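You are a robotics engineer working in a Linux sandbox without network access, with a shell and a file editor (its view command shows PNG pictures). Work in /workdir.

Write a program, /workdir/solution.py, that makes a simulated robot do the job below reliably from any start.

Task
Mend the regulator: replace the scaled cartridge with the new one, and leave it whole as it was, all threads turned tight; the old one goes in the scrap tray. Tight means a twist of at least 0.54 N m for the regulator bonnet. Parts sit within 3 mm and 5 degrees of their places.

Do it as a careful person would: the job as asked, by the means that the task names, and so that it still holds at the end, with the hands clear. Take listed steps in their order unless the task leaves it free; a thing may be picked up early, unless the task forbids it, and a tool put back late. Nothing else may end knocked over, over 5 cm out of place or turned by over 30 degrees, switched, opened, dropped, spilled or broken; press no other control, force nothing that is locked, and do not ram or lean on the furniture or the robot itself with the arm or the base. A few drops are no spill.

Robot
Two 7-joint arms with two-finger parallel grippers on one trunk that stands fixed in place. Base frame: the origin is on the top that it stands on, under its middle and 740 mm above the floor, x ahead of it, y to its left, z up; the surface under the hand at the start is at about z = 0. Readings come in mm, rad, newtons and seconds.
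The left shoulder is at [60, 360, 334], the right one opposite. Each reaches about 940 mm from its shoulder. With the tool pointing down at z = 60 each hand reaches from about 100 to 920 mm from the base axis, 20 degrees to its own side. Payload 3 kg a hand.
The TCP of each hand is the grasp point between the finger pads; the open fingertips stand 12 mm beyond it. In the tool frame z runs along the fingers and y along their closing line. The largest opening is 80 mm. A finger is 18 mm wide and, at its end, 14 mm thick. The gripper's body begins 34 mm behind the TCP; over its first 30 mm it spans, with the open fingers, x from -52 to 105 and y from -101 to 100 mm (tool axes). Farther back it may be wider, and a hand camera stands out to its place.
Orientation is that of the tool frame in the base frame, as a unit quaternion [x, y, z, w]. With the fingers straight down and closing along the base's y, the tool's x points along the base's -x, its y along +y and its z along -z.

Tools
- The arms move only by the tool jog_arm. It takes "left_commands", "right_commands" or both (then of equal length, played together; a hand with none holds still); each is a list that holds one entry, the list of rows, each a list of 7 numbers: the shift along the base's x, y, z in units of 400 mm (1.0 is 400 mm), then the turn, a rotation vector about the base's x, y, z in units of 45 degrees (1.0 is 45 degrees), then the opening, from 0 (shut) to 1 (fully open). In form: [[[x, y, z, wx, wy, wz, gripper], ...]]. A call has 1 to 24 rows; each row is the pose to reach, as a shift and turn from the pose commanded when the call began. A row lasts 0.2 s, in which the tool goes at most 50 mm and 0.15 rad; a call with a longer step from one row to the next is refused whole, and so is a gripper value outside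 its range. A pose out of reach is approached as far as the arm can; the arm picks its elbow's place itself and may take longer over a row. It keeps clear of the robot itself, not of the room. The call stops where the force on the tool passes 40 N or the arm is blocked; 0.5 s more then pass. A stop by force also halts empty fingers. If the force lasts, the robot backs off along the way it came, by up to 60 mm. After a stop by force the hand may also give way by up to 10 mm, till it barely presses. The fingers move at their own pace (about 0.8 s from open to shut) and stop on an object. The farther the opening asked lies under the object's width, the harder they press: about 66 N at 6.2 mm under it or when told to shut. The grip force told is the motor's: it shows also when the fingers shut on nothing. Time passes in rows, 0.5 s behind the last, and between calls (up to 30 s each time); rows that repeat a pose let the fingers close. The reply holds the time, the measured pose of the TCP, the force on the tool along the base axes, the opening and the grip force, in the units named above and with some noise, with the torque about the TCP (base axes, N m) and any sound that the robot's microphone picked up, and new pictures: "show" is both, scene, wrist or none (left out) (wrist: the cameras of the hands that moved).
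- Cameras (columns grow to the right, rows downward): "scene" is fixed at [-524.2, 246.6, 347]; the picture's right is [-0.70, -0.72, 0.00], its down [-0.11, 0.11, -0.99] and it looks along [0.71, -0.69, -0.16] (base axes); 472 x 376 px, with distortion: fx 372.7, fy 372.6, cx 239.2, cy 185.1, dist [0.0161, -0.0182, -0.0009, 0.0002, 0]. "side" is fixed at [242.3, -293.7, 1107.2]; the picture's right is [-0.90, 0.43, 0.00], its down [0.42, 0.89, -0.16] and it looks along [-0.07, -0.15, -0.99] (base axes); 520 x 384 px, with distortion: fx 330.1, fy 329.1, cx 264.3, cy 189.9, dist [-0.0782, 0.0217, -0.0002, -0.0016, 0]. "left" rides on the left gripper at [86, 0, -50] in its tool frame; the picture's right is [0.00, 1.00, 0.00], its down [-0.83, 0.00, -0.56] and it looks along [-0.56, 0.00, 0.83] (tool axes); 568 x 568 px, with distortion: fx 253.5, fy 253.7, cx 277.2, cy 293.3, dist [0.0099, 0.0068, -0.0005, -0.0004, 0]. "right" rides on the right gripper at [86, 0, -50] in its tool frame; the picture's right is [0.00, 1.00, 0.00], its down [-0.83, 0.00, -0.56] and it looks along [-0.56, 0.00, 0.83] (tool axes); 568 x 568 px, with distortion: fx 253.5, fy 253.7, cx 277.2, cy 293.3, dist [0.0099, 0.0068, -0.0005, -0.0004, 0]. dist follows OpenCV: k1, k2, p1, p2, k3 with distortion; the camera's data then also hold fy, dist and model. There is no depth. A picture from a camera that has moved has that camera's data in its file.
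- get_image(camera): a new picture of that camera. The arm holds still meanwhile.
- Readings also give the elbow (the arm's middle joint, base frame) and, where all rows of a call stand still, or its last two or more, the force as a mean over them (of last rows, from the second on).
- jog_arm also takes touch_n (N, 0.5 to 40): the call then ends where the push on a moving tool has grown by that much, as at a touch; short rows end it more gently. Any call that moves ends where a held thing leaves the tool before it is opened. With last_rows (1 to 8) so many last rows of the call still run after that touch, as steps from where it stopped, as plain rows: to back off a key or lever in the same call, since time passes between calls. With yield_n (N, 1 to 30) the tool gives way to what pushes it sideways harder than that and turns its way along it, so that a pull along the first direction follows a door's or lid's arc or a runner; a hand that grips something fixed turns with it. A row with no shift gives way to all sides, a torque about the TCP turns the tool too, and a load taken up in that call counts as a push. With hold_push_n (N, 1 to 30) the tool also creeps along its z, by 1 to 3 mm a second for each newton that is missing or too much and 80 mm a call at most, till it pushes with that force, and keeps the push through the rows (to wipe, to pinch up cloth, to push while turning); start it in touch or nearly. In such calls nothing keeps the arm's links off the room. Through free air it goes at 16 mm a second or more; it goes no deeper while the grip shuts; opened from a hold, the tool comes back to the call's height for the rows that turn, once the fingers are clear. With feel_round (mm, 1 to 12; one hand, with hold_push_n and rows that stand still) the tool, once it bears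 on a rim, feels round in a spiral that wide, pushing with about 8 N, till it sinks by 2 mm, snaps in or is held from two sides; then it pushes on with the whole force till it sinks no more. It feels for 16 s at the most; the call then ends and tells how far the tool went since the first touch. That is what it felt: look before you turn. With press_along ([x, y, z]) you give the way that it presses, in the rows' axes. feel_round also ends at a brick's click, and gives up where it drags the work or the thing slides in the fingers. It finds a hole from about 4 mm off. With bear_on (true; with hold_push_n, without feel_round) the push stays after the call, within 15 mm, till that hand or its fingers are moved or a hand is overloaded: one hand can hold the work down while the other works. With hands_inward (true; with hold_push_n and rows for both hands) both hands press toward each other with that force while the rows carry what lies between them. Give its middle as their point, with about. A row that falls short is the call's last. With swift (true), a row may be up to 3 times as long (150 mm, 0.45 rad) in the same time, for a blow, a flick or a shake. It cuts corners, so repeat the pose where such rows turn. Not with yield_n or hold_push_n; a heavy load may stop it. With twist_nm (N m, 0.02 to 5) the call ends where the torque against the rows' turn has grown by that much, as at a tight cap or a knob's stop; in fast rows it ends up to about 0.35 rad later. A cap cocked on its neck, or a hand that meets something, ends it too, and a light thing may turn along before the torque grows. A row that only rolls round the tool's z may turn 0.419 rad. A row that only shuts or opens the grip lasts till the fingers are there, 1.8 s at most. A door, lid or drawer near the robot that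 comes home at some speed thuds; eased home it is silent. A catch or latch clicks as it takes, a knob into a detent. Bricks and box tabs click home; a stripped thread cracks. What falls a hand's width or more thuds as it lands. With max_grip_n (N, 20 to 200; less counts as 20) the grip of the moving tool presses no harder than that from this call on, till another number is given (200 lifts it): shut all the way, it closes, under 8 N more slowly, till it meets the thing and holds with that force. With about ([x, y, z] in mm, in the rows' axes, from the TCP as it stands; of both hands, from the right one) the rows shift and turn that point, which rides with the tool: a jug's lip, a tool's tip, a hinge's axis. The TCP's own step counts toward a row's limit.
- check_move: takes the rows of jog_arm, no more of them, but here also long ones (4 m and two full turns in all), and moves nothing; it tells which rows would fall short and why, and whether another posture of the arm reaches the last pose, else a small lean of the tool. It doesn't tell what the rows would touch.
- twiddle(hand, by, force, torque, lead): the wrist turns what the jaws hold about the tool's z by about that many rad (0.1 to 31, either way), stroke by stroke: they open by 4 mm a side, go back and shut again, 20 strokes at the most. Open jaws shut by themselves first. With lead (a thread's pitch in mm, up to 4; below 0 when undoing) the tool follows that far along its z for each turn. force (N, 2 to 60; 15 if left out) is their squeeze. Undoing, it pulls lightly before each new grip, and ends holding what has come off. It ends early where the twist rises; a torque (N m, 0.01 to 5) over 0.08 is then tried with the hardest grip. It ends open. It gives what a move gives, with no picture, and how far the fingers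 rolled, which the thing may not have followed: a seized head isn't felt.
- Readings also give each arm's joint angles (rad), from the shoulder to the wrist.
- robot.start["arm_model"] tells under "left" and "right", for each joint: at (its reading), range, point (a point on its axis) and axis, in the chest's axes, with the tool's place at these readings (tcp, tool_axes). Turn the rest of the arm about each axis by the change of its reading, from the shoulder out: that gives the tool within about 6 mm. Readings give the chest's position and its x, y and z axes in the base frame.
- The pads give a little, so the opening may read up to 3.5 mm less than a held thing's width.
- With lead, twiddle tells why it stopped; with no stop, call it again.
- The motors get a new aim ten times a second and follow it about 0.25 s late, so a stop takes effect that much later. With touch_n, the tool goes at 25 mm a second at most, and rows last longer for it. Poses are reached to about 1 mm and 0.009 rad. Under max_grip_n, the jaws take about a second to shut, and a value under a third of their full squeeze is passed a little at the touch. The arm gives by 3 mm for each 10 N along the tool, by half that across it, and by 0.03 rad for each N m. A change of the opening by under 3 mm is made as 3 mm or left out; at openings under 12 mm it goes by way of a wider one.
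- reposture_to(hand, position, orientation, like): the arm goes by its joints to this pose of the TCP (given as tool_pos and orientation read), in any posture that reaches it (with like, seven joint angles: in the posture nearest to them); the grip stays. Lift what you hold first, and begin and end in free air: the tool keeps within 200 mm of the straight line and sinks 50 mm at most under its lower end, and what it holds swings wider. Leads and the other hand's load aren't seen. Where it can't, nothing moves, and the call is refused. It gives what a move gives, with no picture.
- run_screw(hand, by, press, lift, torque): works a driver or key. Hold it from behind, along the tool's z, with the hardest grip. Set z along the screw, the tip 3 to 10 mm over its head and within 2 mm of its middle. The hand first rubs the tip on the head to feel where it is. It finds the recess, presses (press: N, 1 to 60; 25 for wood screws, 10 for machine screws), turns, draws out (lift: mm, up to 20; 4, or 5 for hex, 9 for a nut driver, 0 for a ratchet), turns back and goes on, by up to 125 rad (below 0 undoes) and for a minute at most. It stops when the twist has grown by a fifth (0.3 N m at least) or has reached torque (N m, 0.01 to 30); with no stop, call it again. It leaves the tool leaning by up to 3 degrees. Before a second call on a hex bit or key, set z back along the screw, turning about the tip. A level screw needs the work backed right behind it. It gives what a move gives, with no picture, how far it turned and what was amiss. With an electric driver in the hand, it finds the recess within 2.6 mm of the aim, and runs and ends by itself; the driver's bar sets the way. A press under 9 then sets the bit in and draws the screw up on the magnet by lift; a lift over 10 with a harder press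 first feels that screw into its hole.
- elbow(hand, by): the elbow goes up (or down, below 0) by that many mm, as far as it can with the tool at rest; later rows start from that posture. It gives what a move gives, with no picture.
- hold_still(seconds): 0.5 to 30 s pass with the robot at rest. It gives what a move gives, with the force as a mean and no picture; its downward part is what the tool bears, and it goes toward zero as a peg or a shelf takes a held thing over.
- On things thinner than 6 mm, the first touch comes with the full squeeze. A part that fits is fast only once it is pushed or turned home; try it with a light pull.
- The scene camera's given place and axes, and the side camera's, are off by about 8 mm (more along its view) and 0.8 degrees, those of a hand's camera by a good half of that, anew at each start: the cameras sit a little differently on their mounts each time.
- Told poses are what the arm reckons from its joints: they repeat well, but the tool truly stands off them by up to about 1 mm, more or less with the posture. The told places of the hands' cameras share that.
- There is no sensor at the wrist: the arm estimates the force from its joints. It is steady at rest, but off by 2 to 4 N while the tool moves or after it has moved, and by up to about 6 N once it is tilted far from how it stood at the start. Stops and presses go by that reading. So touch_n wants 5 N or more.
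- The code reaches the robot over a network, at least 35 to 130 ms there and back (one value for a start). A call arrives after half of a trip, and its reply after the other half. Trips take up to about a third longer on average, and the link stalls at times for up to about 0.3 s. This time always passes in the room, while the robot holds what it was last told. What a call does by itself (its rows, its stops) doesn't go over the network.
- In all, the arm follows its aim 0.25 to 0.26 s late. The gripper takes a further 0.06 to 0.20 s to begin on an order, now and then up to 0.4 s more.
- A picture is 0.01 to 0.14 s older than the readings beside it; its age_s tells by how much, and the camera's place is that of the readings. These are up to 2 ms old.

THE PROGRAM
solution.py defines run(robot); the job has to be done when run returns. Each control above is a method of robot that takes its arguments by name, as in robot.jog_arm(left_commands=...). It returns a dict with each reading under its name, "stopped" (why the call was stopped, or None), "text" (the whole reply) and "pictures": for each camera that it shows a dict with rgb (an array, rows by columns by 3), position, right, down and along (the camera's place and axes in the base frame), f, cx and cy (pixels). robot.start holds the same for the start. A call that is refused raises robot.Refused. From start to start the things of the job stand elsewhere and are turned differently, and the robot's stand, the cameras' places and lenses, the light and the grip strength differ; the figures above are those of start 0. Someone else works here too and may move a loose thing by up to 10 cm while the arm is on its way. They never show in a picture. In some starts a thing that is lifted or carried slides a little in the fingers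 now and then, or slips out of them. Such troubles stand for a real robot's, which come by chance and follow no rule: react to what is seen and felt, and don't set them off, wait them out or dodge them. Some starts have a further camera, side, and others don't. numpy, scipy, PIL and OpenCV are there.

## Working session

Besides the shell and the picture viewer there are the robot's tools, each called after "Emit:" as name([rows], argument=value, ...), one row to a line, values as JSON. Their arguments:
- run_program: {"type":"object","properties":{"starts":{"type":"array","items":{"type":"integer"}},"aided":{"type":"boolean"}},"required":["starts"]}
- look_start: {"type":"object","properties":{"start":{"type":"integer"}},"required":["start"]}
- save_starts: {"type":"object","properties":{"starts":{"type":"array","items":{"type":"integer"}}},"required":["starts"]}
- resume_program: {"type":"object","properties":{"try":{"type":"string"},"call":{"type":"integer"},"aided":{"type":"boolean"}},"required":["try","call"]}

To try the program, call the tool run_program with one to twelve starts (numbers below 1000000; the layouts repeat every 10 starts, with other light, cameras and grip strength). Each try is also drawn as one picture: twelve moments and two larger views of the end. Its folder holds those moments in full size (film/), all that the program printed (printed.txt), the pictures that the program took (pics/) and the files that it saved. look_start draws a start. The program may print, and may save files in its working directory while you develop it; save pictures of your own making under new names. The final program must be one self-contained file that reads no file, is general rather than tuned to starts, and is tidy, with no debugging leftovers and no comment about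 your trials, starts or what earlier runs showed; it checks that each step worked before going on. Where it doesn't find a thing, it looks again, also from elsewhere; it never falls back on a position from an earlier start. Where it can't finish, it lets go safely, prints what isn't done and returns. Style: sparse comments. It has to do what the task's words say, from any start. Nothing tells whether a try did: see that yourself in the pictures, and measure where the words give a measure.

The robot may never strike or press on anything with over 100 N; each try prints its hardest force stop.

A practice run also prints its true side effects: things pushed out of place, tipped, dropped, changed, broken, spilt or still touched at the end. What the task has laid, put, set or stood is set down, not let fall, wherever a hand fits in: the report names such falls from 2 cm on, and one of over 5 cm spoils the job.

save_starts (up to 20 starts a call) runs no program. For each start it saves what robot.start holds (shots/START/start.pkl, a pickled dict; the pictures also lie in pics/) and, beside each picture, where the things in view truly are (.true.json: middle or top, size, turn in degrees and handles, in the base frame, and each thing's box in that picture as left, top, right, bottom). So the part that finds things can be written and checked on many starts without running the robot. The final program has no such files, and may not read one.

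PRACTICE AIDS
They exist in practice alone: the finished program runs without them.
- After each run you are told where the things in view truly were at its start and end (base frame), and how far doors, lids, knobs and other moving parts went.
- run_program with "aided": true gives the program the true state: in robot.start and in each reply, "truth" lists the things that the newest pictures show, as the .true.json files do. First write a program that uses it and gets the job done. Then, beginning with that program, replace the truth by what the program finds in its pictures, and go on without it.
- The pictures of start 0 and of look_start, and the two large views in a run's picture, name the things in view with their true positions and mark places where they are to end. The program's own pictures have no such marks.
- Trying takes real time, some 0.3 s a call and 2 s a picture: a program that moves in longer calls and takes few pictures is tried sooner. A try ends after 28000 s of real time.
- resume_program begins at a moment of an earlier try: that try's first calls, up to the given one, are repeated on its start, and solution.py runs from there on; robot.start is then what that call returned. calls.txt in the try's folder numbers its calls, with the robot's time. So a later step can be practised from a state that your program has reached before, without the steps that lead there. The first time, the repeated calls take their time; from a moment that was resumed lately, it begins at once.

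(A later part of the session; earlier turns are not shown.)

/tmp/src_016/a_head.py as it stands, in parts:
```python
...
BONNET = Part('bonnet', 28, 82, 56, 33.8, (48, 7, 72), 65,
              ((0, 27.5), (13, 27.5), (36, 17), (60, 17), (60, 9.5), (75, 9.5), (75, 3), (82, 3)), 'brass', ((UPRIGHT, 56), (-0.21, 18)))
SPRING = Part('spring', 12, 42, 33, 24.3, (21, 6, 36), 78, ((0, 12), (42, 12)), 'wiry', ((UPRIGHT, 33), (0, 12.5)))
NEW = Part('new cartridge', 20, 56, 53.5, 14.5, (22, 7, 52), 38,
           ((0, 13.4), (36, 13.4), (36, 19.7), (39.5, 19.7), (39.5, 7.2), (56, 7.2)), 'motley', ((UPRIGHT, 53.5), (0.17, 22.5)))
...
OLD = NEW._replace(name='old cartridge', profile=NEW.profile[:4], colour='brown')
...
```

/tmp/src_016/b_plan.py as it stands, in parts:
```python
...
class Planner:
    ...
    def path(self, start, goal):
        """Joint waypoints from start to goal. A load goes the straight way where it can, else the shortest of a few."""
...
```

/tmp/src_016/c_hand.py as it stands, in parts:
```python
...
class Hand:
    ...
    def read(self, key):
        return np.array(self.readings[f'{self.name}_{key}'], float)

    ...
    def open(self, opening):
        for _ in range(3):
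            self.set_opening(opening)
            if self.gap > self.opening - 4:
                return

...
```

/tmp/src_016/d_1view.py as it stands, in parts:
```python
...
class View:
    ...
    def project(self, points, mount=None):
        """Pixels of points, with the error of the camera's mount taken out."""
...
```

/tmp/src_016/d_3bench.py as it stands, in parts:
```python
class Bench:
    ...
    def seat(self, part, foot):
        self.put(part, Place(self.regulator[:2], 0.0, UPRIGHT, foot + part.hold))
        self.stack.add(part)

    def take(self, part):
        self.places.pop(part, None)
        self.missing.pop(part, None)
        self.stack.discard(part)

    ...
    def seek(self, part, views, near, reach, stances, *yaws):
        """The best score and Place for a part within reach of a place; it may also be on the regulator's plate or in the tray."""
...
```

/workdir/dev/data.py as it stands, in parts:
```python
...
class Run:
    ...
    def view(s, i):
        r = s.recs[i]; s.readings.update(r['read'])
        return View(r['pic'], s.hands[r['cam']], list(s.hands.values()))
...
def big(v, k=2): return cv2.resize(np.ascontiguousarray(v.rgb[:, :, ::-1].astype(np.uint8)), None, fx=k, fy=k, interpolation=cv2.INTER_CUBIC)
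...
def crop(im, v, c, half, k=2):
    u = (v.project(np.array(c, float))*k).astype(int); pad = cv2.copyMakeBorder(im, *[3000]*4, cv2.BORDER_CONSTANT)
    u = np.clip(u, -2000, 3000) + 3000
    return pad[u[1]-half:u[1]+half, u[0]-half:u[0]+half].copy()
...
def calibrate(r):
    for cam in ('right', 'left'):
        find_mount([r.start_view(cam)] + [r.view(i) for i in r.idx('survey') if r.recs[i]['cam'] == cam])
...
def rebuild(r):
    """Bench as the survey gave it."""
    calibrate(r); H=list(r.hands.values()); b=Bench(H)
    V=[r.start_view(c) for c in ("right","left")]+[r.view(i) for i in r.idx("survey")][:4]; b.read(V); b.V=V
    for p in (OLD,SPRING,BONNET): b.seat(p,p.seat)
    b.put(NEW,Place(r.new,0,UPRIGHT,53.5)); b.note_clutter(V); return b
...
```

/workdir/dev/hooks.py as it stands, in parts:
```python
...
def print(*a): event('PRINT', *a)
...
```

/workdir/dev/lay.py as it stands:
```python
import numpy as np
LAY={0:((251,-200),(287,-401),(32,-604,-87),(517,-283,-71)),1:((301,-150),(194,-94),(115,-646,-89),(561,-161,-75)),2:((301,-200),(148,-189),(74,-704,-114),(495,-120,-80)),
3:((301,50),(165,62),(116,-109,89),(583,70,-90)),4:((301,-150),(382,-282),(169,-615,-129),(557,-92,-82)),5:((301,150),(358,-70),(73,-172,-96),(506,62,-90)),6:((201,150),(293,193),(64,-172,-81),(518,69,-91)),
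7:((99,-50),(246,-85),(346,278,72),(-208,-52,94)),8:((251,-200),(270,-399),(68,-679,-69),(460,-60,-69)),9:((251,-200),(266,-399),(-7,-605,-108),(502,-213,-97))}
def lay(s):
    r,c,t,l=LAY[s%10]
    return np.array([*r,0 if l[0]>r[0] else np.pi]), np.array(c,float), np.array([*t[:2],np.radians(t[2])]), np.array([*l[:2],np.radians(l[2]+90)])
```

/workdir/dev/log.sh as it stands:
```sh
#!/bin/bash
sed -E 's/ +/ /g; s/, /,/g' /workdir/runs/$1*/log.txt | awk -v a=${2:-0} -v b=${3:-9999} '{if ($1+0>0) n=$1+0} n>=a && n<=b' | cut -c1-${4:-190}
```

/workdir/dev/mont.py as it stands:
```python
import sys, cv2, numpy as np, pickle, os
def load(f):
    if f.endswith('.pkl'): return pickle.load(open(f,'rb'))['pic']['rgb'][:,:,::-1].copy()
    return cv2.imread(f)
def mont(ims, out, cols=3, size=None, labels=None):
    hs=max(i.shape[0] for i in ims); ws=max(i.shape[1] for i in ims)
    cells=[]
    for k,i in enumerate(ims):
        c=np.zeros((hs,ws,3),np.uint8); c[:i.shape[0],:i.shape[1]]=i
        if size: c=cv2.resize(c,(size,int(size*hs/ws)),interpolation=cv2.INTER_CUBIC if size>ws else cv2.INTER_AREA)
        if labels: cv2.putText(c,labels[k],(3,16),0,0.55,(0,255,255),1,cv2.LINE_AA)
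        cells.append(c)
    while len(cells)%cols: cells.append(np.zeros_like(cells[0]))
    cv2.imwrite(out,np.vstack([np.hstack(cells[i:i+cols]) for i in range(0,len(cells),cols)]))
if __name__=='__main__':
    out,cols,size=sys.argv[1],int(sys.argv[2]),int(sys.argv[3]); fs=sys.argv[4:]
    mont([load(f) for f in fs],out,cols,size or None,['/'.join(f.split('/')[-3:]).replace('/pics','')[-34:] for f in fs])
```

Emit:
run_program(starts=[60,61,62,63,64,65,66,67,68,69,70,71])

```text
start 60: the program ran to its end; ended at 732 s after 293 calls; force stops 0; side effects: none; picture: runs/016_start60/film.png
truly, at the start (base frame, mm): new cartridge middle [287.0, -401.0, 28.0], turned -56.0 degrees; regulator bonnet middle [251.0, -200.0, 106.0], turned -90.0 degrees; scrap tray top [32.0, -604.0, 4.0], turned -87.0 degrees; leaflet middle [517.0, -283.0, 133.0], turned -71.0 degrees; bonnet spanner middle [238.0, -567.0, 22.0], turned -3.0 degrees; tool rest middle [238.0, -567.0, 10.0], turned -3.0 degrees
truly, at the end (base frame, mm): new cartridge middle [251.0, -200.0, 66.0], turned -54.0 degrees; regulator spring middle [252.0, -200.0, 99.0], turned 47.0 degrees; regulator bonnet middle [251.0, -200.0, 106.0], turned -27.0 degrees; scaled cartridge middle [28.0, -628.0, 22.0], turned 12.0 degrees; scrap tray top [32.0, -604.0, 4.0], turned -87.0 degrees; bonnet spanner middle [238.0, -567.0, 22.0], turned -3.0 degrees
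106 scrap_old>visit>travel stopped (right hand): the held thing left the tool; the commanded pose is now the measured one
106 scrap_old>visit>travel ['heard: thud']
106 TROUBLE the old cartridge slipped out of the fingers
END t732 calls 293 cpu 89

start 61: the program ran to its end; ended at 627 s after 255 calls; force stops 0; side effects: none; picture: runs/016_start61/film.png
truly, at the start (base frame, mm): new cartridge middle [194.0, -94.0, 28.0], turned -177.0 degrees; regulator bonnet middle [301.0, -150.0, 106.0], turned -90.0 degrees; scrap tray top [115.0, -646.0, 4.0], turned -89.0 degrees; leaflet middle [561.0, -161.0, 133.0], turned -75.0 degrees; bonnet spanner middle [289.0, -384.0, 22.0], turned 15.0 degrees; tool rest middle [289.0, -384.0, 10.0], turned 15.0 degrees; scrap tray middle [115.0, -646.0, 13.0], turned -89.0 degrees
truly, at the end (base frame, mm): new cartridge middle [302.0, -150.0, 66.0], turned -174.0 degrees; regulator bonnet middle [301.0, -150.0, 106.0], turned -4.0 degrees; scaled cartridge middle [116.0, -668.0, 32.0], turned 171.0 degrees; scrap tray top [115.0, -646.0, 4.0], turned -89.0 degrees; inlet strainer middle [166.0, 750.0, 12.0], turned -90.0 degrees
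END t627 calls 255 cpu 44

start 62: the program ran to its end; ended at 598 s after 241 calls; force stops 0; side effects: none; picture: runs/016_start62/film.png
truly, at the start (base frame, mm): new cartridge middle [148.0, -189.0, 28.0], turned -4.0 degrees; regulator bonnet middle [301.0, -200.0, 106.0], turned -90.0 degrees; scrap tray top [74.0, -704.0, 4.0], turned -114.0 degrees; leaflet middle [495.0, -120.0, 133.0], turned -80.0 degrees; bonnet spanner middle [221.0, -471.0, 22.0], turned 2.0 degrees; tool rest middle [220.0, -471.0, 10.0], turned 2.0 degrees
truly, at the end (base frame, mm): new cartridge middle [301.0, -200.0, 66.0], turned 29.0 degrees; regulator bonnet middle [301.0, -200.0, 106.0], turned 6.0 degrees; scaled cartridge middle [82.0, -700.0, 32.0], turned 148.0 degrees; scrap tray top [74.0, -704.0, 4.0], turned -114.0 degrees
END t598 calls 241 cpu 45

start 63: the program ran to its end; ended at 601 s after 248 calls; force stops 0; side effects: none; picture: runs/016_start63/film.png
truly, at the start (base frame, mm): new cartridge middle [165.0, 62.0, 28.0], turned -28.0 degrees; regulator bonnet middle [301.0, 50.0, 106.0], turned -90.0 degrees; scrap tray top [116.0, -109.0, 4.0], turned 89.0 degrees; leaflet middle [583.0, 70.0, 133.0], turned -89.0 degrees; bonnet spanner middle [451.0, -310.0, 22.0], turned 0.0 degrees; tool rest middle [451.0, -310.0, 10.0], turned 0.0 degrees; diaphragm box middle [661.0, 550.0, 30.0], turned -86.0 degrees
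truly, at the end (base frame, mm): new cartridge middle [301.0, 50.0, 66.0], turned -44.0 degrees; regulator bonnet middle [301.0, 50.0, 106.0], turned -11.0 degrees; scaled cartridge middle [120.0, -108.0, 32.0], turned 168.0 degrees; scrap tray top [116.0, -109.0, 4.0], turned 89.0 degrees
END t601 calls 248 cpu 44

start 64: the program ran to its end; ended at 681 s after 285 calls; force stops 0; side effects: none; picture: runs/016_start64/film.png
truly, at the start (base frame, mm): new cartridge middle [382.0, -282.0, 28.0], turned -160.0 degrees; regulator bonnet middle [301.0, -150.0, 106.0], turned -90.0 degrees; scrap tray top [169.0, -615.0, 4.0], turned -129.0 degrees; leaflet middle [557.0, -92.0, 133.0], turned -82.0 degrees; bonnet spanner middle [319.0, -425.0, 22.0], turned -20.0 degrees; tool rest middle [319.0, -425.0, 10.0], turned -20.0 degrees; scrap tray middle [169.0, -615.0, 13.0], turned -129.0 degrees
truly, at the end (base frame, mm): new cartridge middle [301.0, -150.0, 66.0], turned -159.0 degrees; regulator bonnet middle [301.0, -150.0, 106.0], turned -29.0 degrees; scaled cartridge middle [157.0, -635.0, 32.0], turned 138.0 degrees; scrap tray top [169.0, -615.0, 4.0], turned -129.0 degrees
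152 TROUBLE the spring is not where it was
207 TROUBLE the bonnet has been moved
END t681 calls 285 cpu 65

start 65: the program ran to its end; ended at 633 s after 260 calls; force stops 1, the hardest at 40 N; side effects: none; picture: runs/016_start65/film.png
truly, at the start (base frame, mm): new cartridge middle [358.0, -70.0, 28.0], turned 161.0 degrees; regulator bonnet middle [301.0, 150.0, 106.0], turned -90.0 degrees; scrap tray top [73.0, -172.0, 4.0], turned -96.0 degrees; leaflet middle [506.0, 62.0, 133.0], turned -90.0 degrees; bonnet spanner middle [465.0, -234.0, 22.0], turned -20.0 degrees; tool rest middle [465.0, -234.0, 10.0], turned -20.0 degrees
truly, at the end (base frame, mm): new cartridge middle [301.0, 150.0, 66.0], turned -81.0 degrees; regulator spring middle [302.0, 150.0, 99.0], turned 108.0 degrees; regulator bonnet middle [301.0, 150.0, 106.0], turned -106.0 degrees; scaled cartridge middle [73.0, -142.0, 32.0], turned 90.0 degrees; scrap tray top [73.0, -172.0, 4.0], turned -96.0 degrees
70 et_off>park>set_down>feel stopped in row 23 (right hand): the force on the tool passed its limit at 40 N (the readings are from after the stop); the command
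124 TROUBLE the new cartridge has been moved
END t633 calls 260 cpu 53

start 66: the program ran to its end; ended at 607 s after 239 calls; force stops 0; side effects: none; picture: runs/016_start66/film.png
truly, at the start (base frame, mm): new cartridge middle [293.0, 193.0, 28.0], turned 113.0 degrees; regulator bonnet middle [201.0, 150.0, 106.0], turned -90.0 degrees; scrap tray top [64.0, -172.0, 4.0], turned -81.0 degrees; leaflet middle [518.0, 69.0, 133.0], turned -91.0 degrees; diaphragm box middle [561.0, 650.0, 30.0], turned -86.0 degrees
truly, at the end (base frame, mm): new cartridge middle [201.0, 151.0, 66.0], turned 108.0 degrees; regulator bonnet middle [201.0, 150.0, 106.0], turned -163.0 degrees; scaled cartridge middle [68.0, -172.0, 32.0], turned 39.0 degrees; scrap tray top [64.0, -172.0, 4.0], turned -81.0 degrees
END t607 calls 239 cpu 52

start 67: the program ran to its end; ended at 691 s after 323 calls; force stops 0; side effects: none; picture: runs/016_start67/film.png
truly, at the start (base frame, mm): new cartridge middle [246.0, -85.0, 28.0], turned -39.0 degrees; regulator bonnet middle [99.0, -50.0, 106.0], turned 90.0 degrees; scrap tray top [346.0, 278.0, 4.0], turned 72.0 degrees; scrap tray middle [346.0, 278.0, 13.0], turned 72.0 degrees
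truly, at the end (base frame, mm): new cartridge middle [99.0, -51.0, 66.0], turned 120.0 degrees; regulator bonnet middle [99.0, -50.0, 106.0], turned 107.0 degrees; scaled cartridge middle [356.0, 273.0, 32.0], turned 24.0 degrees; scrap tray top [346.0, 278.0, 4.0], turned 72.0 degrees
140 TROUBLE the way down is not clear
175 fit_new>fit>visit>travel REFUSED it found no way there; nothing moved
END t691 calls 322 cpu 57

start 68: the program ran to its end; ended at 853 s after 377 calls; force stops 0; side effects: none; picture: runs/016_start68/film.png
truly, at the start (base frame, mm): new cartridge middle [270.0, -399.0, 28.0], turned -41.0 degrees; regulator bonnet middle [251.0, -200.0, 106.0], turned -90.0 degrees; scrap tray top [68.0, -679.0, 4.0], turned -69.0 degrees; leaflet middle [460.0, -60.0, 133.0], turned -69.0 degrees; bonnet spanner middle [302.0, -494.0, 22.0], turned 8.0 degrees; tool rest middle [302.0, -494.0, 10.0], turned 8.0 degrees
truly, at the end (base frame, mm): new cartridge middle [251.0, -201.0, 66.0], turned -32.0 degrees; regulator spring middle [371.0, 236.0, 21.0], turned -62.0 degrees; regulator bonnet middle [225.0, -9.0, 41.0], turned 134.0 degrees; scaled cartridge middle [68.0, -676.0, 32.0], turned 145.0 degrees; scrap tray top [68.0, -679.0, 4.0], turned -69.0 degrees; bearing box middle [611.0, 580.0, 40.0], turned -96.0 degrees
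168 TROUBLE the spring is not where it was
239 TROUBLE the spring is not to be seen
297 TROUBLE the spring is not to be seen
377 TROUBLE the spring is not to be seen
PRINT Stopped, as the spring is not to be seen. Not done: fit the spring; screw the bonnet on tight; move the hands clear.
END t853 calls 377 cpu 169

start 69: the program ran to its end; ended at 614 s after 261 calls; force stops 0; side effects: none; picture: runs/016_start69/film.png
truly, at the start (base frame, mm): new cartridge middle [266.0, -399.0, 28.0], turned -122.0 degrees; regulator bonnet middle [251.0, -200.0, 106.0], turned -90.0 degrees; scrap tray top [-7.0, -605.0, 4.0], turned -108.0 degrees; leaflet middle [502.0, -213.0, 133.0], turned -97.0 degrees; bonnet spanner middle [225.0, -613.0, 22.0], turned 22.0 degrees
truly, at the end (base frame, mm): new cartridge middle [251.0, -200.0, 66.0], turned -110.0 degrees; regulator bonnet middle [251.0, -200.0, 106.0], turned 65.0 degrees; scaled cartridge middle [-4.0, -605.0, 32.0], turned 128.0 degrees; scrap tray top [-7.0, -605.0, 4.0], turned -108.0 degrees; bonnet spanner middle [225.0, -613.0, 22.0], turned 22.0 degrees; tool rest middle [225.0, -613.0, 10.0], turned 22.0 degrees
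END t614 calls 261 cpu 48

start 70: the program ran to its end; ended at 713 s after 289 calls; force stops 0; side effects: none; picture: runs/016_start70/film.png
truly, at the start (base frame, mm): new cartridge middle [287.0, -401.0, 28.0], turned -56.0 degrees; regulator bonnet middle [251.0, -200.0, 106.0], turned -90.0 degrees; scrap tray top [32.0, -604.0, 4.0], turned -87.0 degrees; leaflet middle [517.0, -283.0, 133.0], turned -71.0 degrees; bonnet spanner middle [238.0, -567.0, 22.0], turned -3.0 degrees; tool rest middle [238.0, -567.0, 10.0], turned -3.0 degrees
truly, at the end (base frame, mm): new cartridge middle [251.0, -200.0, 66.0], turned -52.0 degrees; regulator spring middle [251.0, -201.0, 99.0], turned -179.0 degrees; regulator bonnet middle [251.0, -200.0, 106.0], turned -28.0 degrees; scaled cartridge middle [36.0, -608.0, 32.0], turned 139.0 degrees; scrap tray top [32.0, -604.0, 4.0], turned -87.0 degrees; bonnet spanner middle [238.0, -567.0, 22.0], turned -3.0 degrees
160 fetch>lift>pick>rise>go stopped in row 4 (left hand): the held thing left the tool; the commanded pose is now the measured one
160 TROUBLE the spring slipped out of the fingers
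END t712 calls 289 cpu 68

start 71: the program ran to its end; ended at 612 s after 243 calls; force stops 0; side effects: none; picture: runs/016_start71/film.png
truly, at the start (base frame, mm): new cartridge middle [194.0, -94.0, 28.0], turned -177.0 degrees; regulator bonnet middle [301.0, -150.0, 106.0], turned -90.0 degrees; scrap tray top [115.0, -646.0, 4.0], turned -89.0 degrees; leaflet middle [561.0, -161.0, 133.0], turned -75.0 degrees; bonnet spanner middle [289.0, -384.0, 22.0], turned 15.0 degrees; tool rest middle [289.0, -384.0, 10.0], turned 15.0 degrees
truly, at the end (base frame, mm): new cartridge middle [301.0, -150.0, 66.0], turned -173.0 degrees; regulator bonnet middle [301.0, -150.0, 106.0], turned -32.0 degrees; scaled cartridge middle [115.0, -666.0, 32.0], turned 145.0 degrees; scrap tray top [115.0, -646.0, 4.0], turned -89.0 degrees
END t612 calls 243 cpu 45
```

```bash
cd /workdir; dev/log.sh 016_start65 66 72 170; echo; dev/log.sh 016_start68 60 240 150 | grep -E 'park.*(set_down>feel|PIC)|PIC|find_part|TROUBLE|trace'; echo; dev/log.sh 016_start64 148 170 150 | grep -E 'park.*(set_down>feel|PIC)|PIC|find_part|TROUBLE|trace';  dev/log.sh 016_start64 60 100 150 | grep set_down; dev/log.sh 016_start67 134 142 170
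```

```text
66 take_bonnet_off>park>visit>travel r t166 [236.5,53.0,280.5] y-164.5 F [-0.9,1.5,-1.4] T -0.1 g 34.0 dev 0.04 
67 take_bonnet_off>park>visit>travel r t168 [239.7,-72.1,215.1] y108.4 F [-0.7,0.6,-1.4] T 0.0 g 34.0 dev 0.06 
68 take_bonnet_off>park PIC p07 
69 take_bonnet_off>park>set_down>descend>go r t175 [239.7,-72.3,74.2] y108.0 F [-0.5,0.5,0.2] T 0.24 g 34.0 
!! 70 et_off>park>set_down>feel stopped in row 23 (right hand): the force on the tool passed its limit at 40 N (the readings are from after the stop); the command
70 take_bonnet_off>park>set_down>feel r t180 [240.1,-71.8,57.1] y108.0 F [-0.6,0.0,-1.2] T 0.11 g 34.0 STOP
71 ke_bonnet_off>park>set_down>release>open r t182 [240.1,-71.8,57.1] y108.0 F [0.0,0.5,-0.1] T 0.09 g 58.0 
72 take_bonnet_off>park>rise>go r t183 [239.4,-72.2,214.8] y108.0 F [1.0,-0.2,-1.8] T -0.08 g 58.0 
 # station r [300.91 150.22 111. ] yaw 2.78 lean 0.00 sweep 0.0 room 57
 # station r [300.91 150.22 111. ] yaw 2.79 lean 0.00 sweep 0.0 room 57

67 take_bonnet_off>park PIC p07 
!! 67 TROUBLE no free place for the bonnet
69 recover>park PIC p08 
71 recover>park>set_down>feel l t181 [223.9,-7.8,57.2] y-13.2 F [0.3,0.6,-2.4] T 0.04 g 33.8 
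72 recover>park>set_down>feel l t182 [224.1,-8.0,57.1] y-13.2 F [-0.8,0.7,-1.1] T 0.03 g 33.8 STOP
87 take_spring_out>park PIC p09 
89 take_spring_out>park>set_down>feel l t228 [432.0,311.5,34.5] y2.4 F [-0.2,0.6,0.0] T 0.04 g 24.6 
90 take_spring_out>park>set_down>feel l t229 [432.1,311.6,34.4] y2.4 F [-0.5,0.5,0.6] T 0.05 g 24.6 STOP
108 scrap_old PIC p10 
124 fit_new>fit>fetch>lift>pick>approach PIC p11 
 # find_part new cartridge 0.88 [ 269. -401. 0. 1.57]
 # find_part new cartridge 0.10 [ 258. -326. 0. 1.57]
 # trace [ 270.36 -400.01 0.05] 0.88
126 fit_new>fit>fetch>lift>pick>approach PIC p12 
 # find_part new cartridge 0.59 [ 270.36 -403.01 0. 1.57]
 # find_part new cartridge 0.00 None
 # trace [ 270.33 -399.66 0.01] 0.64
153 fit_spring>fit>fetch>lift>pick>approach PIC p13 
 # find_part spring 0.80 [431.39 313.61 0. 1.57]
 # trace [432.32 311.49 -0.09] 0.89
155 fit_spring>fit>fetch>lift>pick>approach PIC p14 
 # find_part spring 0.55 [368.32 235.49 0. 1.57]
 # trace [372.46 235.91 0.14] 0.85
!! 155 TROUBLE the spring has been moved
168 fit_spring>fit>fetch>lift>pick>approach PIC p15 
 # find_part spring 0.00 None
!! 168 TROUBLE the spring is not where it was
171 fit_spring>fit>recall>find PIC p16 
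 # find_part spring 0.10 [ 204.46 -152.09 1.83 0. ]
 # find_part spring 0.12 [ 208.46 -160.09 1.57 0. ]
174 fit_spring>fit>recall>find PIC p17 
 # find_part spring 0.00 None
 # find_part spring 0.02 [252.46 -88.09 4.71 0. ]
179 fit_spring>fit>recall>find PIC p18 
 # find_part spring 0.00 None
 # find_part spring 0.00 None
182 fit_spring>fit>recall>find PIC p19 
 # find_part spring 0.55 [369.46 236.91 0. 1.57]
 # find_part spring 0.00 None
187 fit_spring>fit>recall>find PIC p20 
192 fit_spring>fit>recall>find PIC p21 
 # find_part spring 0.18 [369.46 237.91 0. 1.57]
 # find_part bonnet 0.00 [389.46 261.91 0.52 -0.21]
 # find_part old cartridge 0.05 [341.46 265.91 2.62 0.17]
198 fit_spring>fit>recall>find PIC p22 
 # find_part spring 0.26 [370.46 239.91 0. 1.57]
 # find_part spring 0.27 [ 208.46 -195.09 1.64 0. ]
208 fit_spring>fit>recall>find PIC p23 
211 fit_spring>fit>recall>find PIC p24 
 # find_part spring 0.13 [ 204.46 -203.09 1.83 0. ]
 # find_part spring 0.14 [ 208.46 -227.09 4.71 0. ]
 # find_part bonnet 0.00 None
 # find_part bonnet 0.00 None
 # find_part old cartridge 0.00 None
 # find_part old cartridge 0.00 None
214 fit_spring>fit>recall>find PIC p25 
 # find_part spring 0.00 None
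 # find_part spring 0.00 None
218 fit_spring>fit>recall>find PIC p26 
 # find_part spring 0.00 None
 # find_part spring 0.00 None
221 fit_spring>fit>recall>find PIC p27 
 # find_part spring 0.00 None
 # find_part spring 0.00 None
228 fit_spring>fit>recall>find PIC p28 
 # find_part spring 0.00 None
 # find_part spring 0.00 None
231 fit_spring>fit>recall>find PIC p29 
 # find_part spring 0.13 [368.46 235.91 0. 1.57]
 # find_part spring 0.00 None
236 fit_spring>fit>recall>find PIC p30 
 # find_part spring 0.00 None
 # find_part spring 0.00 None
239 fit_spring>fit>recall>find PIC p31 
 # find_part spring 0.00 None
 # find_part spring 0.00 None
!! 239 TROUBLE the spring is not to be seen

152 fit_spring>fit>fetch>lift>pick>approach PIC p12 
 # find_part spring 0.14 [ 236.68 -124.46 0. 1.57]
 # find_part spring 0.13 [ 260.68 -152.46 0. 1.57]
!! 152 TROUBLE the spring is not where it was
158 fit_spring>fit>recall>find PIC p13 
 # find_part spring 0.24 [ 177.68 -154.46 0. 1.57]
 # find_part spring 0.00 None
164 fit_spring>fit>recall>find PIC p14 
 # find_part spring 0.40 [ 177.68 -148.46 0. 1.57]
 # find_part spring 0.00 None
170 fit_spring>fit>recall>find PIC p15 
67 take_bonnet_off>park>set_down>descend>go l t170 [272.0,87.5,74.2] y-92.8 F [-0.4,-1.2,-0.2] T 0.12 g 33.8 
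68 take_bonnet_off>park>set_down>feel l t176 [271.8,88.0,56.9] y-92.8 F [1.4,-0.9,-1.2] T 0.01 g 33.8 
69 take_bonnet_off>park>set_down>feel l t177 [271.6,88.2,56.9] y-92.8 F [0.3,-0.4,-1.7] T 0.01 g 33.8 STOP
70 ke_bonnet_off>park>set_down>release>open l t178 [271.7,88.2,56.8] y-92.8 F [0.6,-0.3,0.2] T 0.0 g 58.0 
84 take_spring_out>park>set_down>descend>go l t213 [176.0,-151.8,50.9] y-17.2 F [1.0,-1.1,0.4] T 0.02 g 24.4 
85 take_spring_out>park>set_down>feel l t218 [176.4,-152.5,33.3] y-17.2 F [1.3,-0.7,1.1] T 0.1 g 24.4 
86 take_spring_out>park>set_down>feel l t220 [176.5,-152.4,32.7] y-17.2 F [1.3,-0.9,1.4] T 0.04 g 24.4 STOP
87 ke_spring_out>park>set_down>release>open l t221 [176.5,-152.4,32.7] y-17.2 F [1.4,-1.0,0.9] T 0.05 g 48.4 
134 scrap_old>visit>travel l t287 cpu1.0 [175.3,54.7,171.0] y149.6 F [-0.8,-0.3,-0.4] T -0.1 g 14.7 dev 0.01 
135 scrap_old>visit>travel l t288 [204.5,146.5,181.3] y171.6 F [-1.5,2.0,1.3] T 0.29 g 14.7 dev 0.02 
136 scrap_old>visit>travel l t290 [233.0,185.1,166.3] y-129.5 F [-0.7,2.2,1.4] T 0.24 g 14.7 dev 0.01 
137 scrap_old>visit>travel l t291 [278.0,219.6,175.9] y-79.6 F [-1.1,1.3,1.1] T 0.25 g 14.7 dev 0.05 
138 scrap_old>visit>travel l t293 [290.1,233.3,180.7] y-38.4 F [-0.8,0.3,1.3] T 0.14 g 14.7 dev 0.05 
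139 scrap_old>visit>travel l t294 [340.5,256.7,214.5] y3.6 F [-0.8,-0.9,-1.6] T 0.01 g 14.7 dev 0.07 
140 scrap_old PIC p09 
 # see_tray None [344. 276. 2.83]
!! 140 TROUBLE the way down is not clear
 # station l [368. -56. 53.5] yaw -0.47 lean 0.00 sweep 0.0 room 53
141 recover>park>visit>travel l t298 cpu1.5 [357.8,141.5,197.9] y-17.6 F [-1.3,0.2,-0.6] T 0.11 g 14.7 dev 0.06 
142 recover>park>visit>travel l t299 [336.4,-15.4,211.4] y-40.6 F [-0.4,1.2,-0.6] T -0.05 g 14.7 dev 0.04 
```

```bash
cd /workdir; cat > /tmp/d2.py <<'E'
import sys; sys.path.insert(0,'/workdir/dev')
from data import *
ims=[];lab=[]
r=Run('/workdir/runs/016_start68',30); calibrate(r); c=np.array((371,236,21.))
for i in list(range(7,19)):
    v=r.view(i); im=big(v,1); p=v.project(c).astype(int); cv2.circle(im,tuple(p),35,(0,0,255),1); ims.append(im); lab.append('p%d %s'%(i+1,r.recs[i]['who'][-20:]))
mont(ims,'/workdir/view/lost.png',4,480,lab)
E
python3 /tmp/d2.py
```

```text
(no output)
```

View /workdir/view/lost.png

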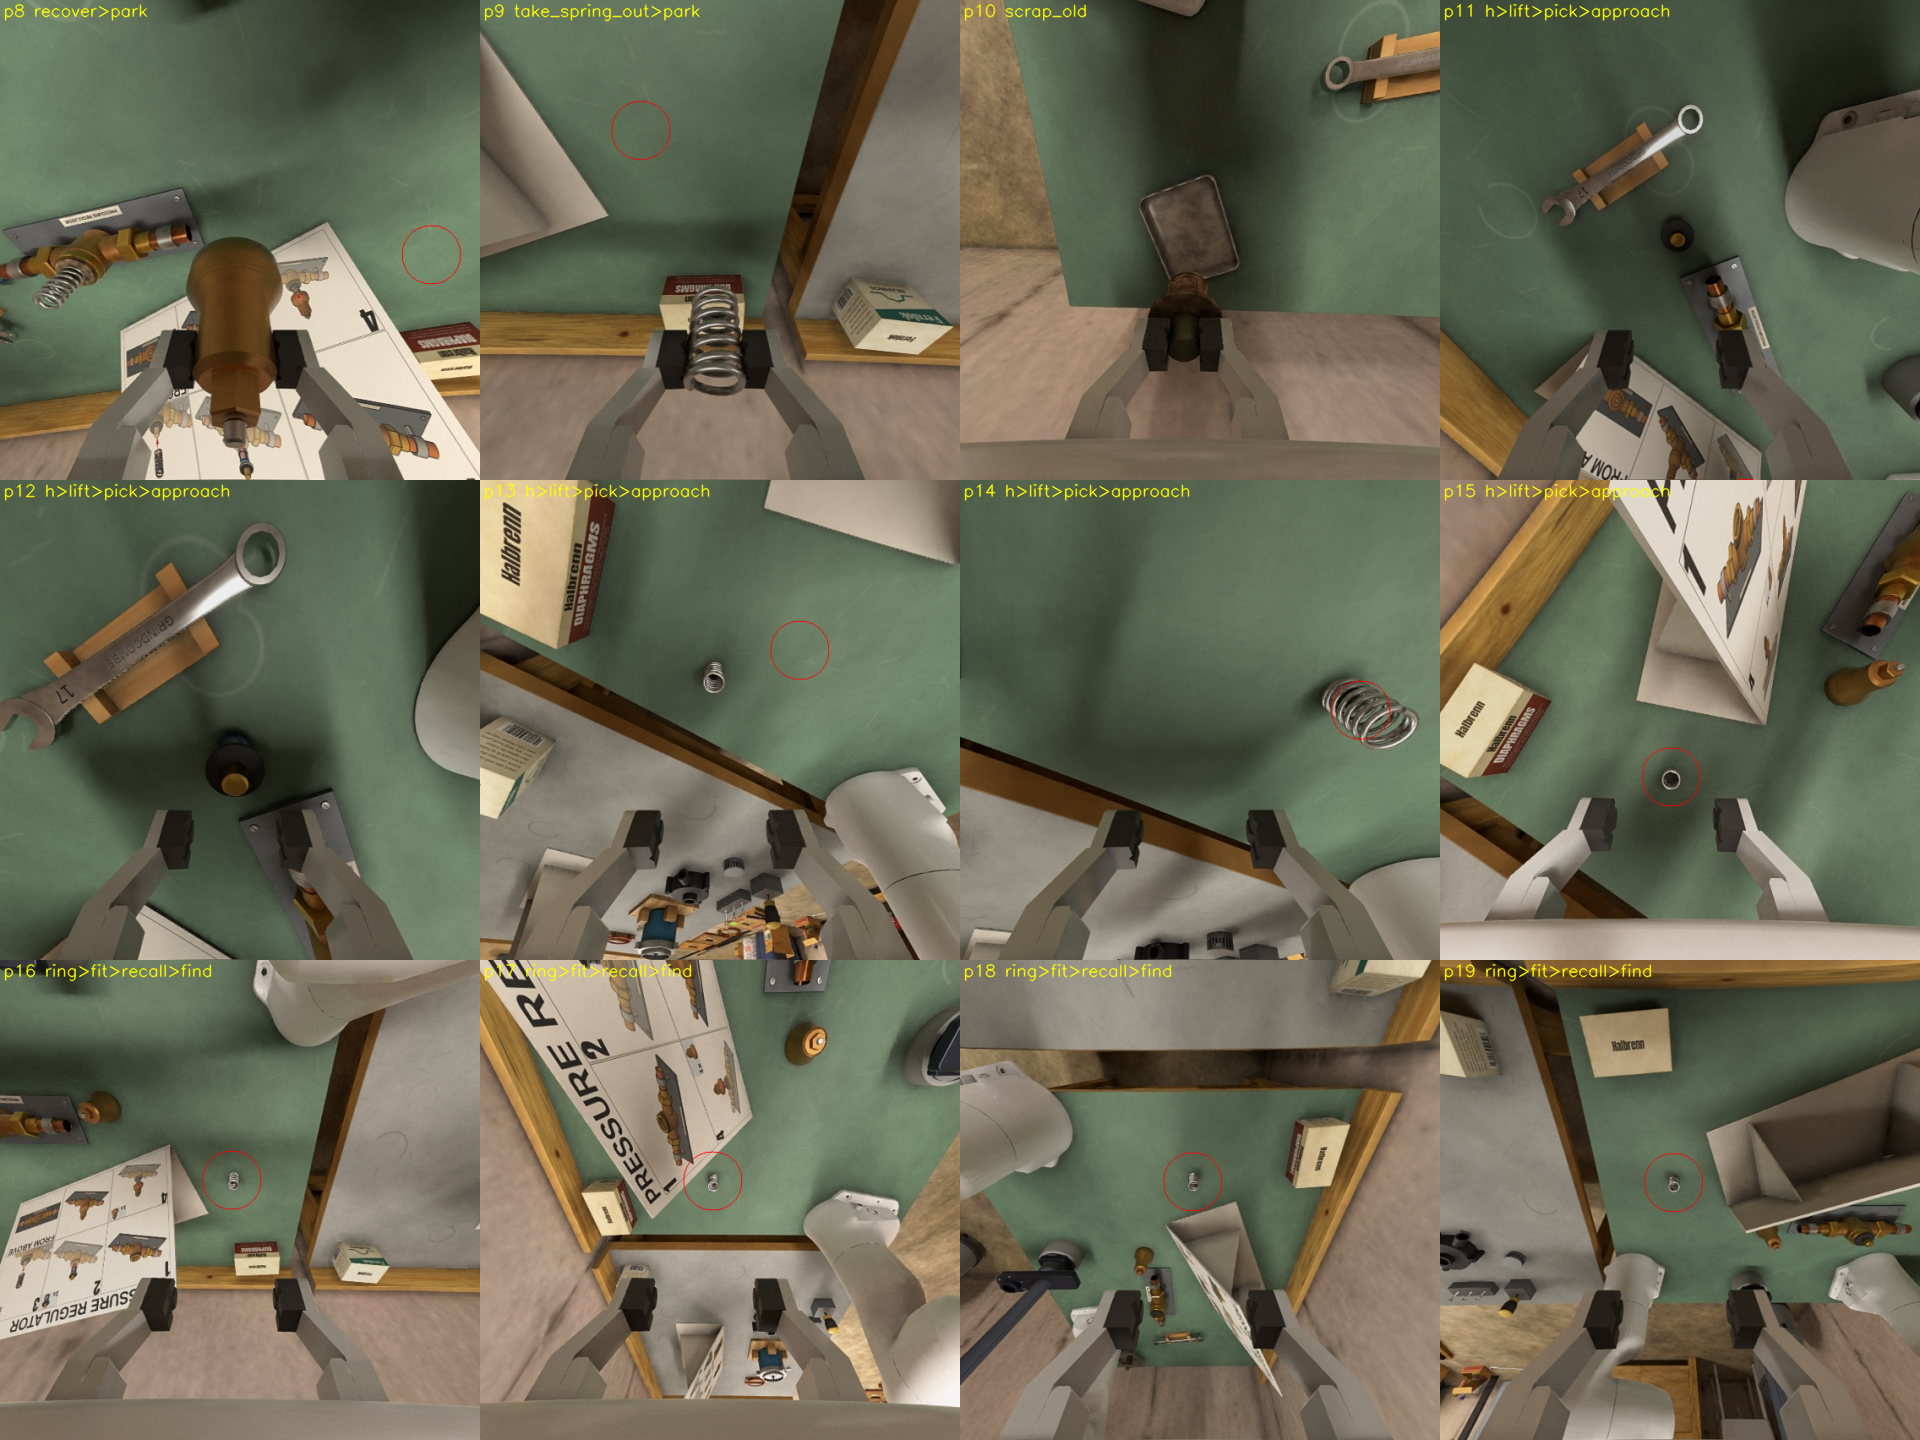

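```bash
cd /workdir; cat > /tmp/d5.py <<'E'
import sys; sys.path.insert(0,'/workdir/dev')
from data import *
exec(open('/workdir/dev/data.py').read().split('def rebuild')[0][-0:0])
r=Run('/workdir/runs/016_start68',30); b=rebuild(r); c=np.array((371,236,21.)); ims=[]
for p in (OLD,SPRING,BONNET): b.take(p)
b.seat(NEW,38)
for i in (14,15,17,19):
    v=r.view(i); print(b.seek(SPRING,[v],c[:2],40,SPRING.stances))
    ims.append(crop(big(v,4),v,c,120,4))
    for k in ('wiry','unknown','ground'): ims.append(crop(cv2.cvtColor(cv2.resize(np.uint8(v.layers[k]*255),None,fx=4,fy=4),cv2.COLOR_GRAY2BGR),v,c,120,4))
m=np.dstack([b.top*80,b.bare[0]*120,b.clutter*255]).astype(np.uint8)[::-1,::-1][40:200,10:240]
mont(ims,'/workdir/view/a.png',8); a=cv2.imread('/workdir/view/a.png'); m=cv2.resize(m,None,fx=4,fy=4,interpolation=0); m=cv2.copyMakeBorder(m,0,0,0,a.shape[1]-m.shape[1],0)
cv2.imwrite('/workdir/view/a.png',np.vstack([a,m]))
E
python3 /tmp/d5.py
```

```text
(0.0, None)
(0.0, None)
(0.0, None)
(0.0, None)
```

View /workdir/view/a.png

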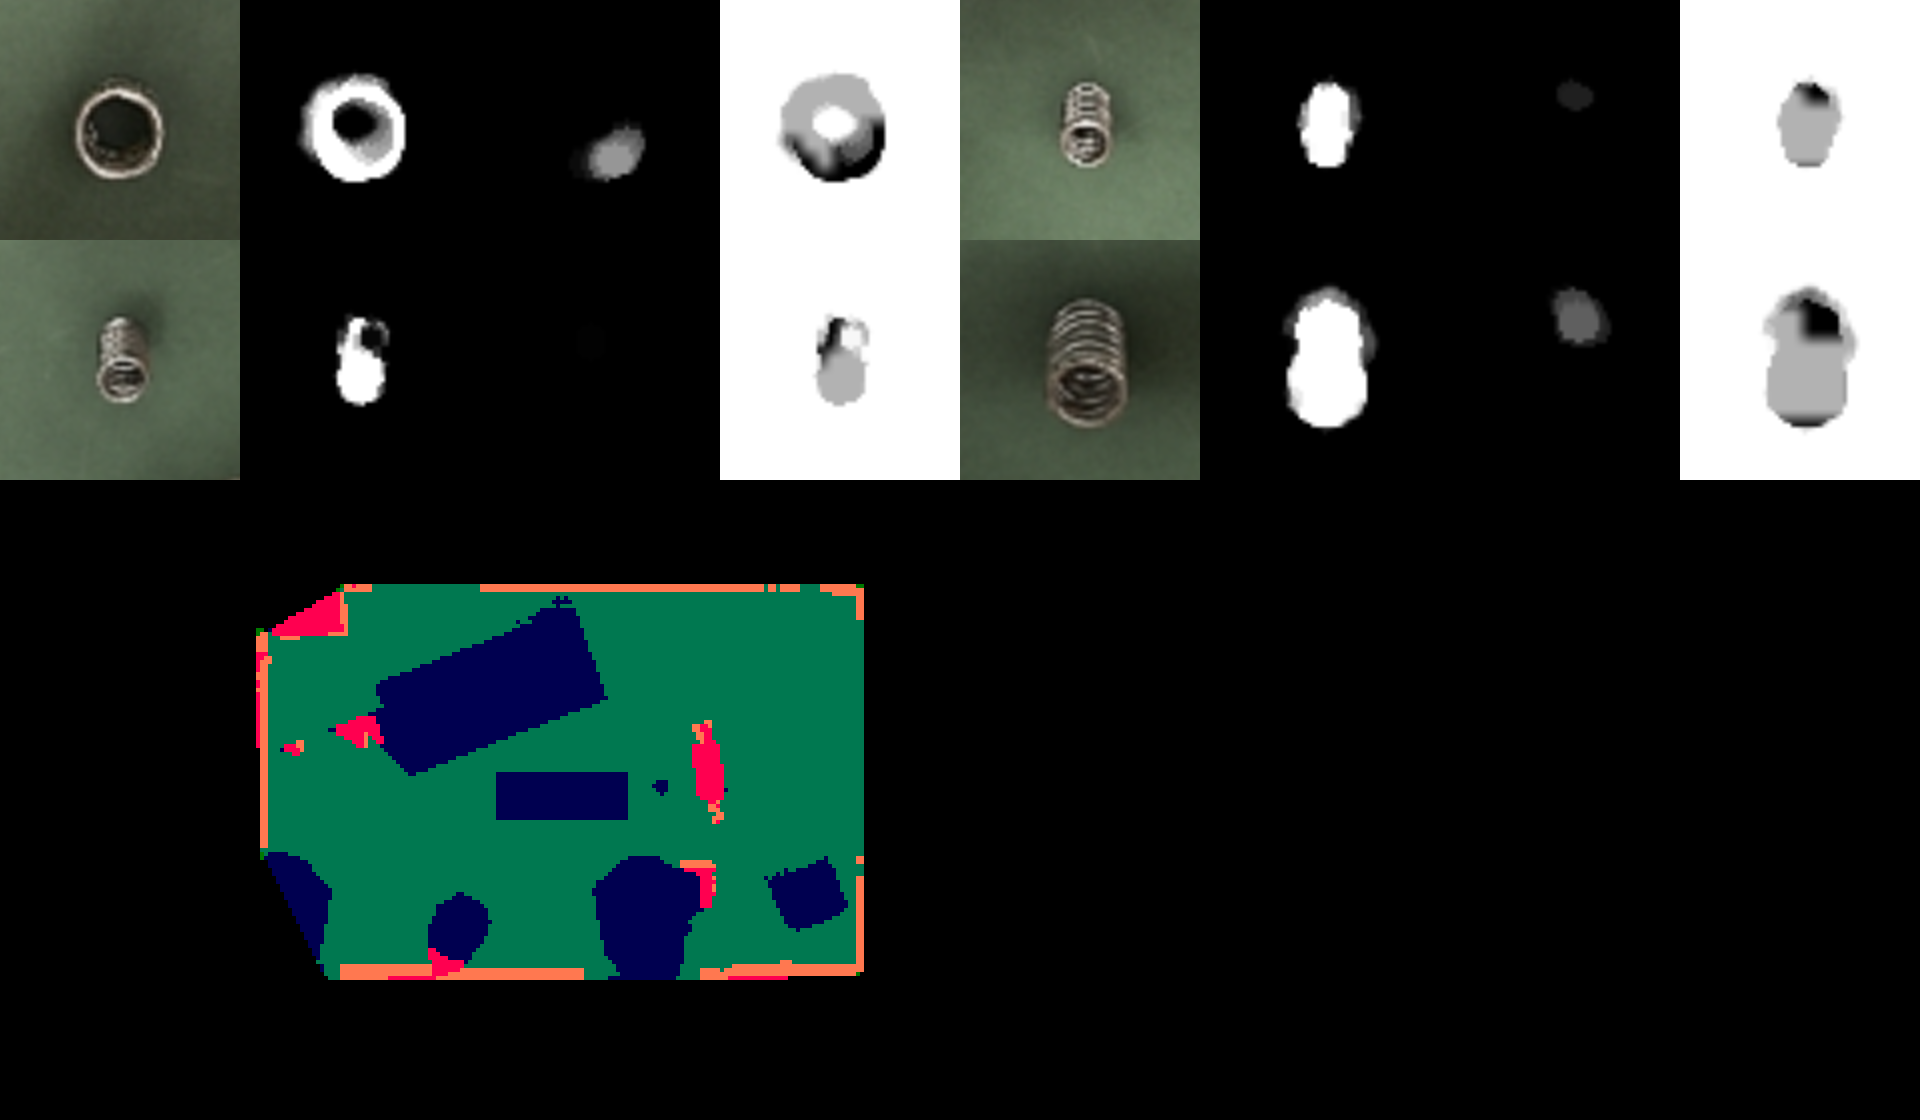

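```bash
cd /workdir; ls; wc -l src/*.py; cat dev/build.sh; cat /tmp/ed1.py
```

```text
__pycache__
dev
pics
runs
shots
solution.py
src
start0
view
   93 src/a_head.py
  299 src/b_plan.py
  157 src/c_hand.py
  136 src/d_1view.py
  158 src/d_2things.py
  175 src/d_3bench.py
  602 src/e_job.py
 1620 total
#!/bin/bash
cd /workdir
case $1 in
 truth) cat src/a_head.py src/b_plan.py src/c_hand.py dev/truth_eyes.py src/e_job.py dev/hooks.py > solution.py;;
 dev) cat src/a_head.py src/b_plan.py src/c_hand.py src/d_*.py src/e_job.py dev/hooks.py $2 > solution.py;;
 final) cat src/a_head.py src/b_plan.py src/c_hand.py src/d_*.py src/e_job.py > solution.py;;
esac
python3 -m py_compile solution.py
import re
def sub(f, a, b, n=1):
    s=open(f).read(); assert s.count(a)>=1, (f,a); assert n!=1 or s.count(a)==1, (f,a,s.count(a)); open(f,'w').write(s.replace(a,b))
A,B,C,D1,D2,D3,J=['/workdir/src/'+x for x in 'a_head.py b_plan.py c_hand.py d_1view.py d_2things.py d_3bench.py e_job.py'.split()]
def between(f,a,b,new):
    s=open(f).read(); i=s.index(a); j=s.index(b,i) if b else len(s); open(f,'w').write(s[:i]+new+s[j:])
```

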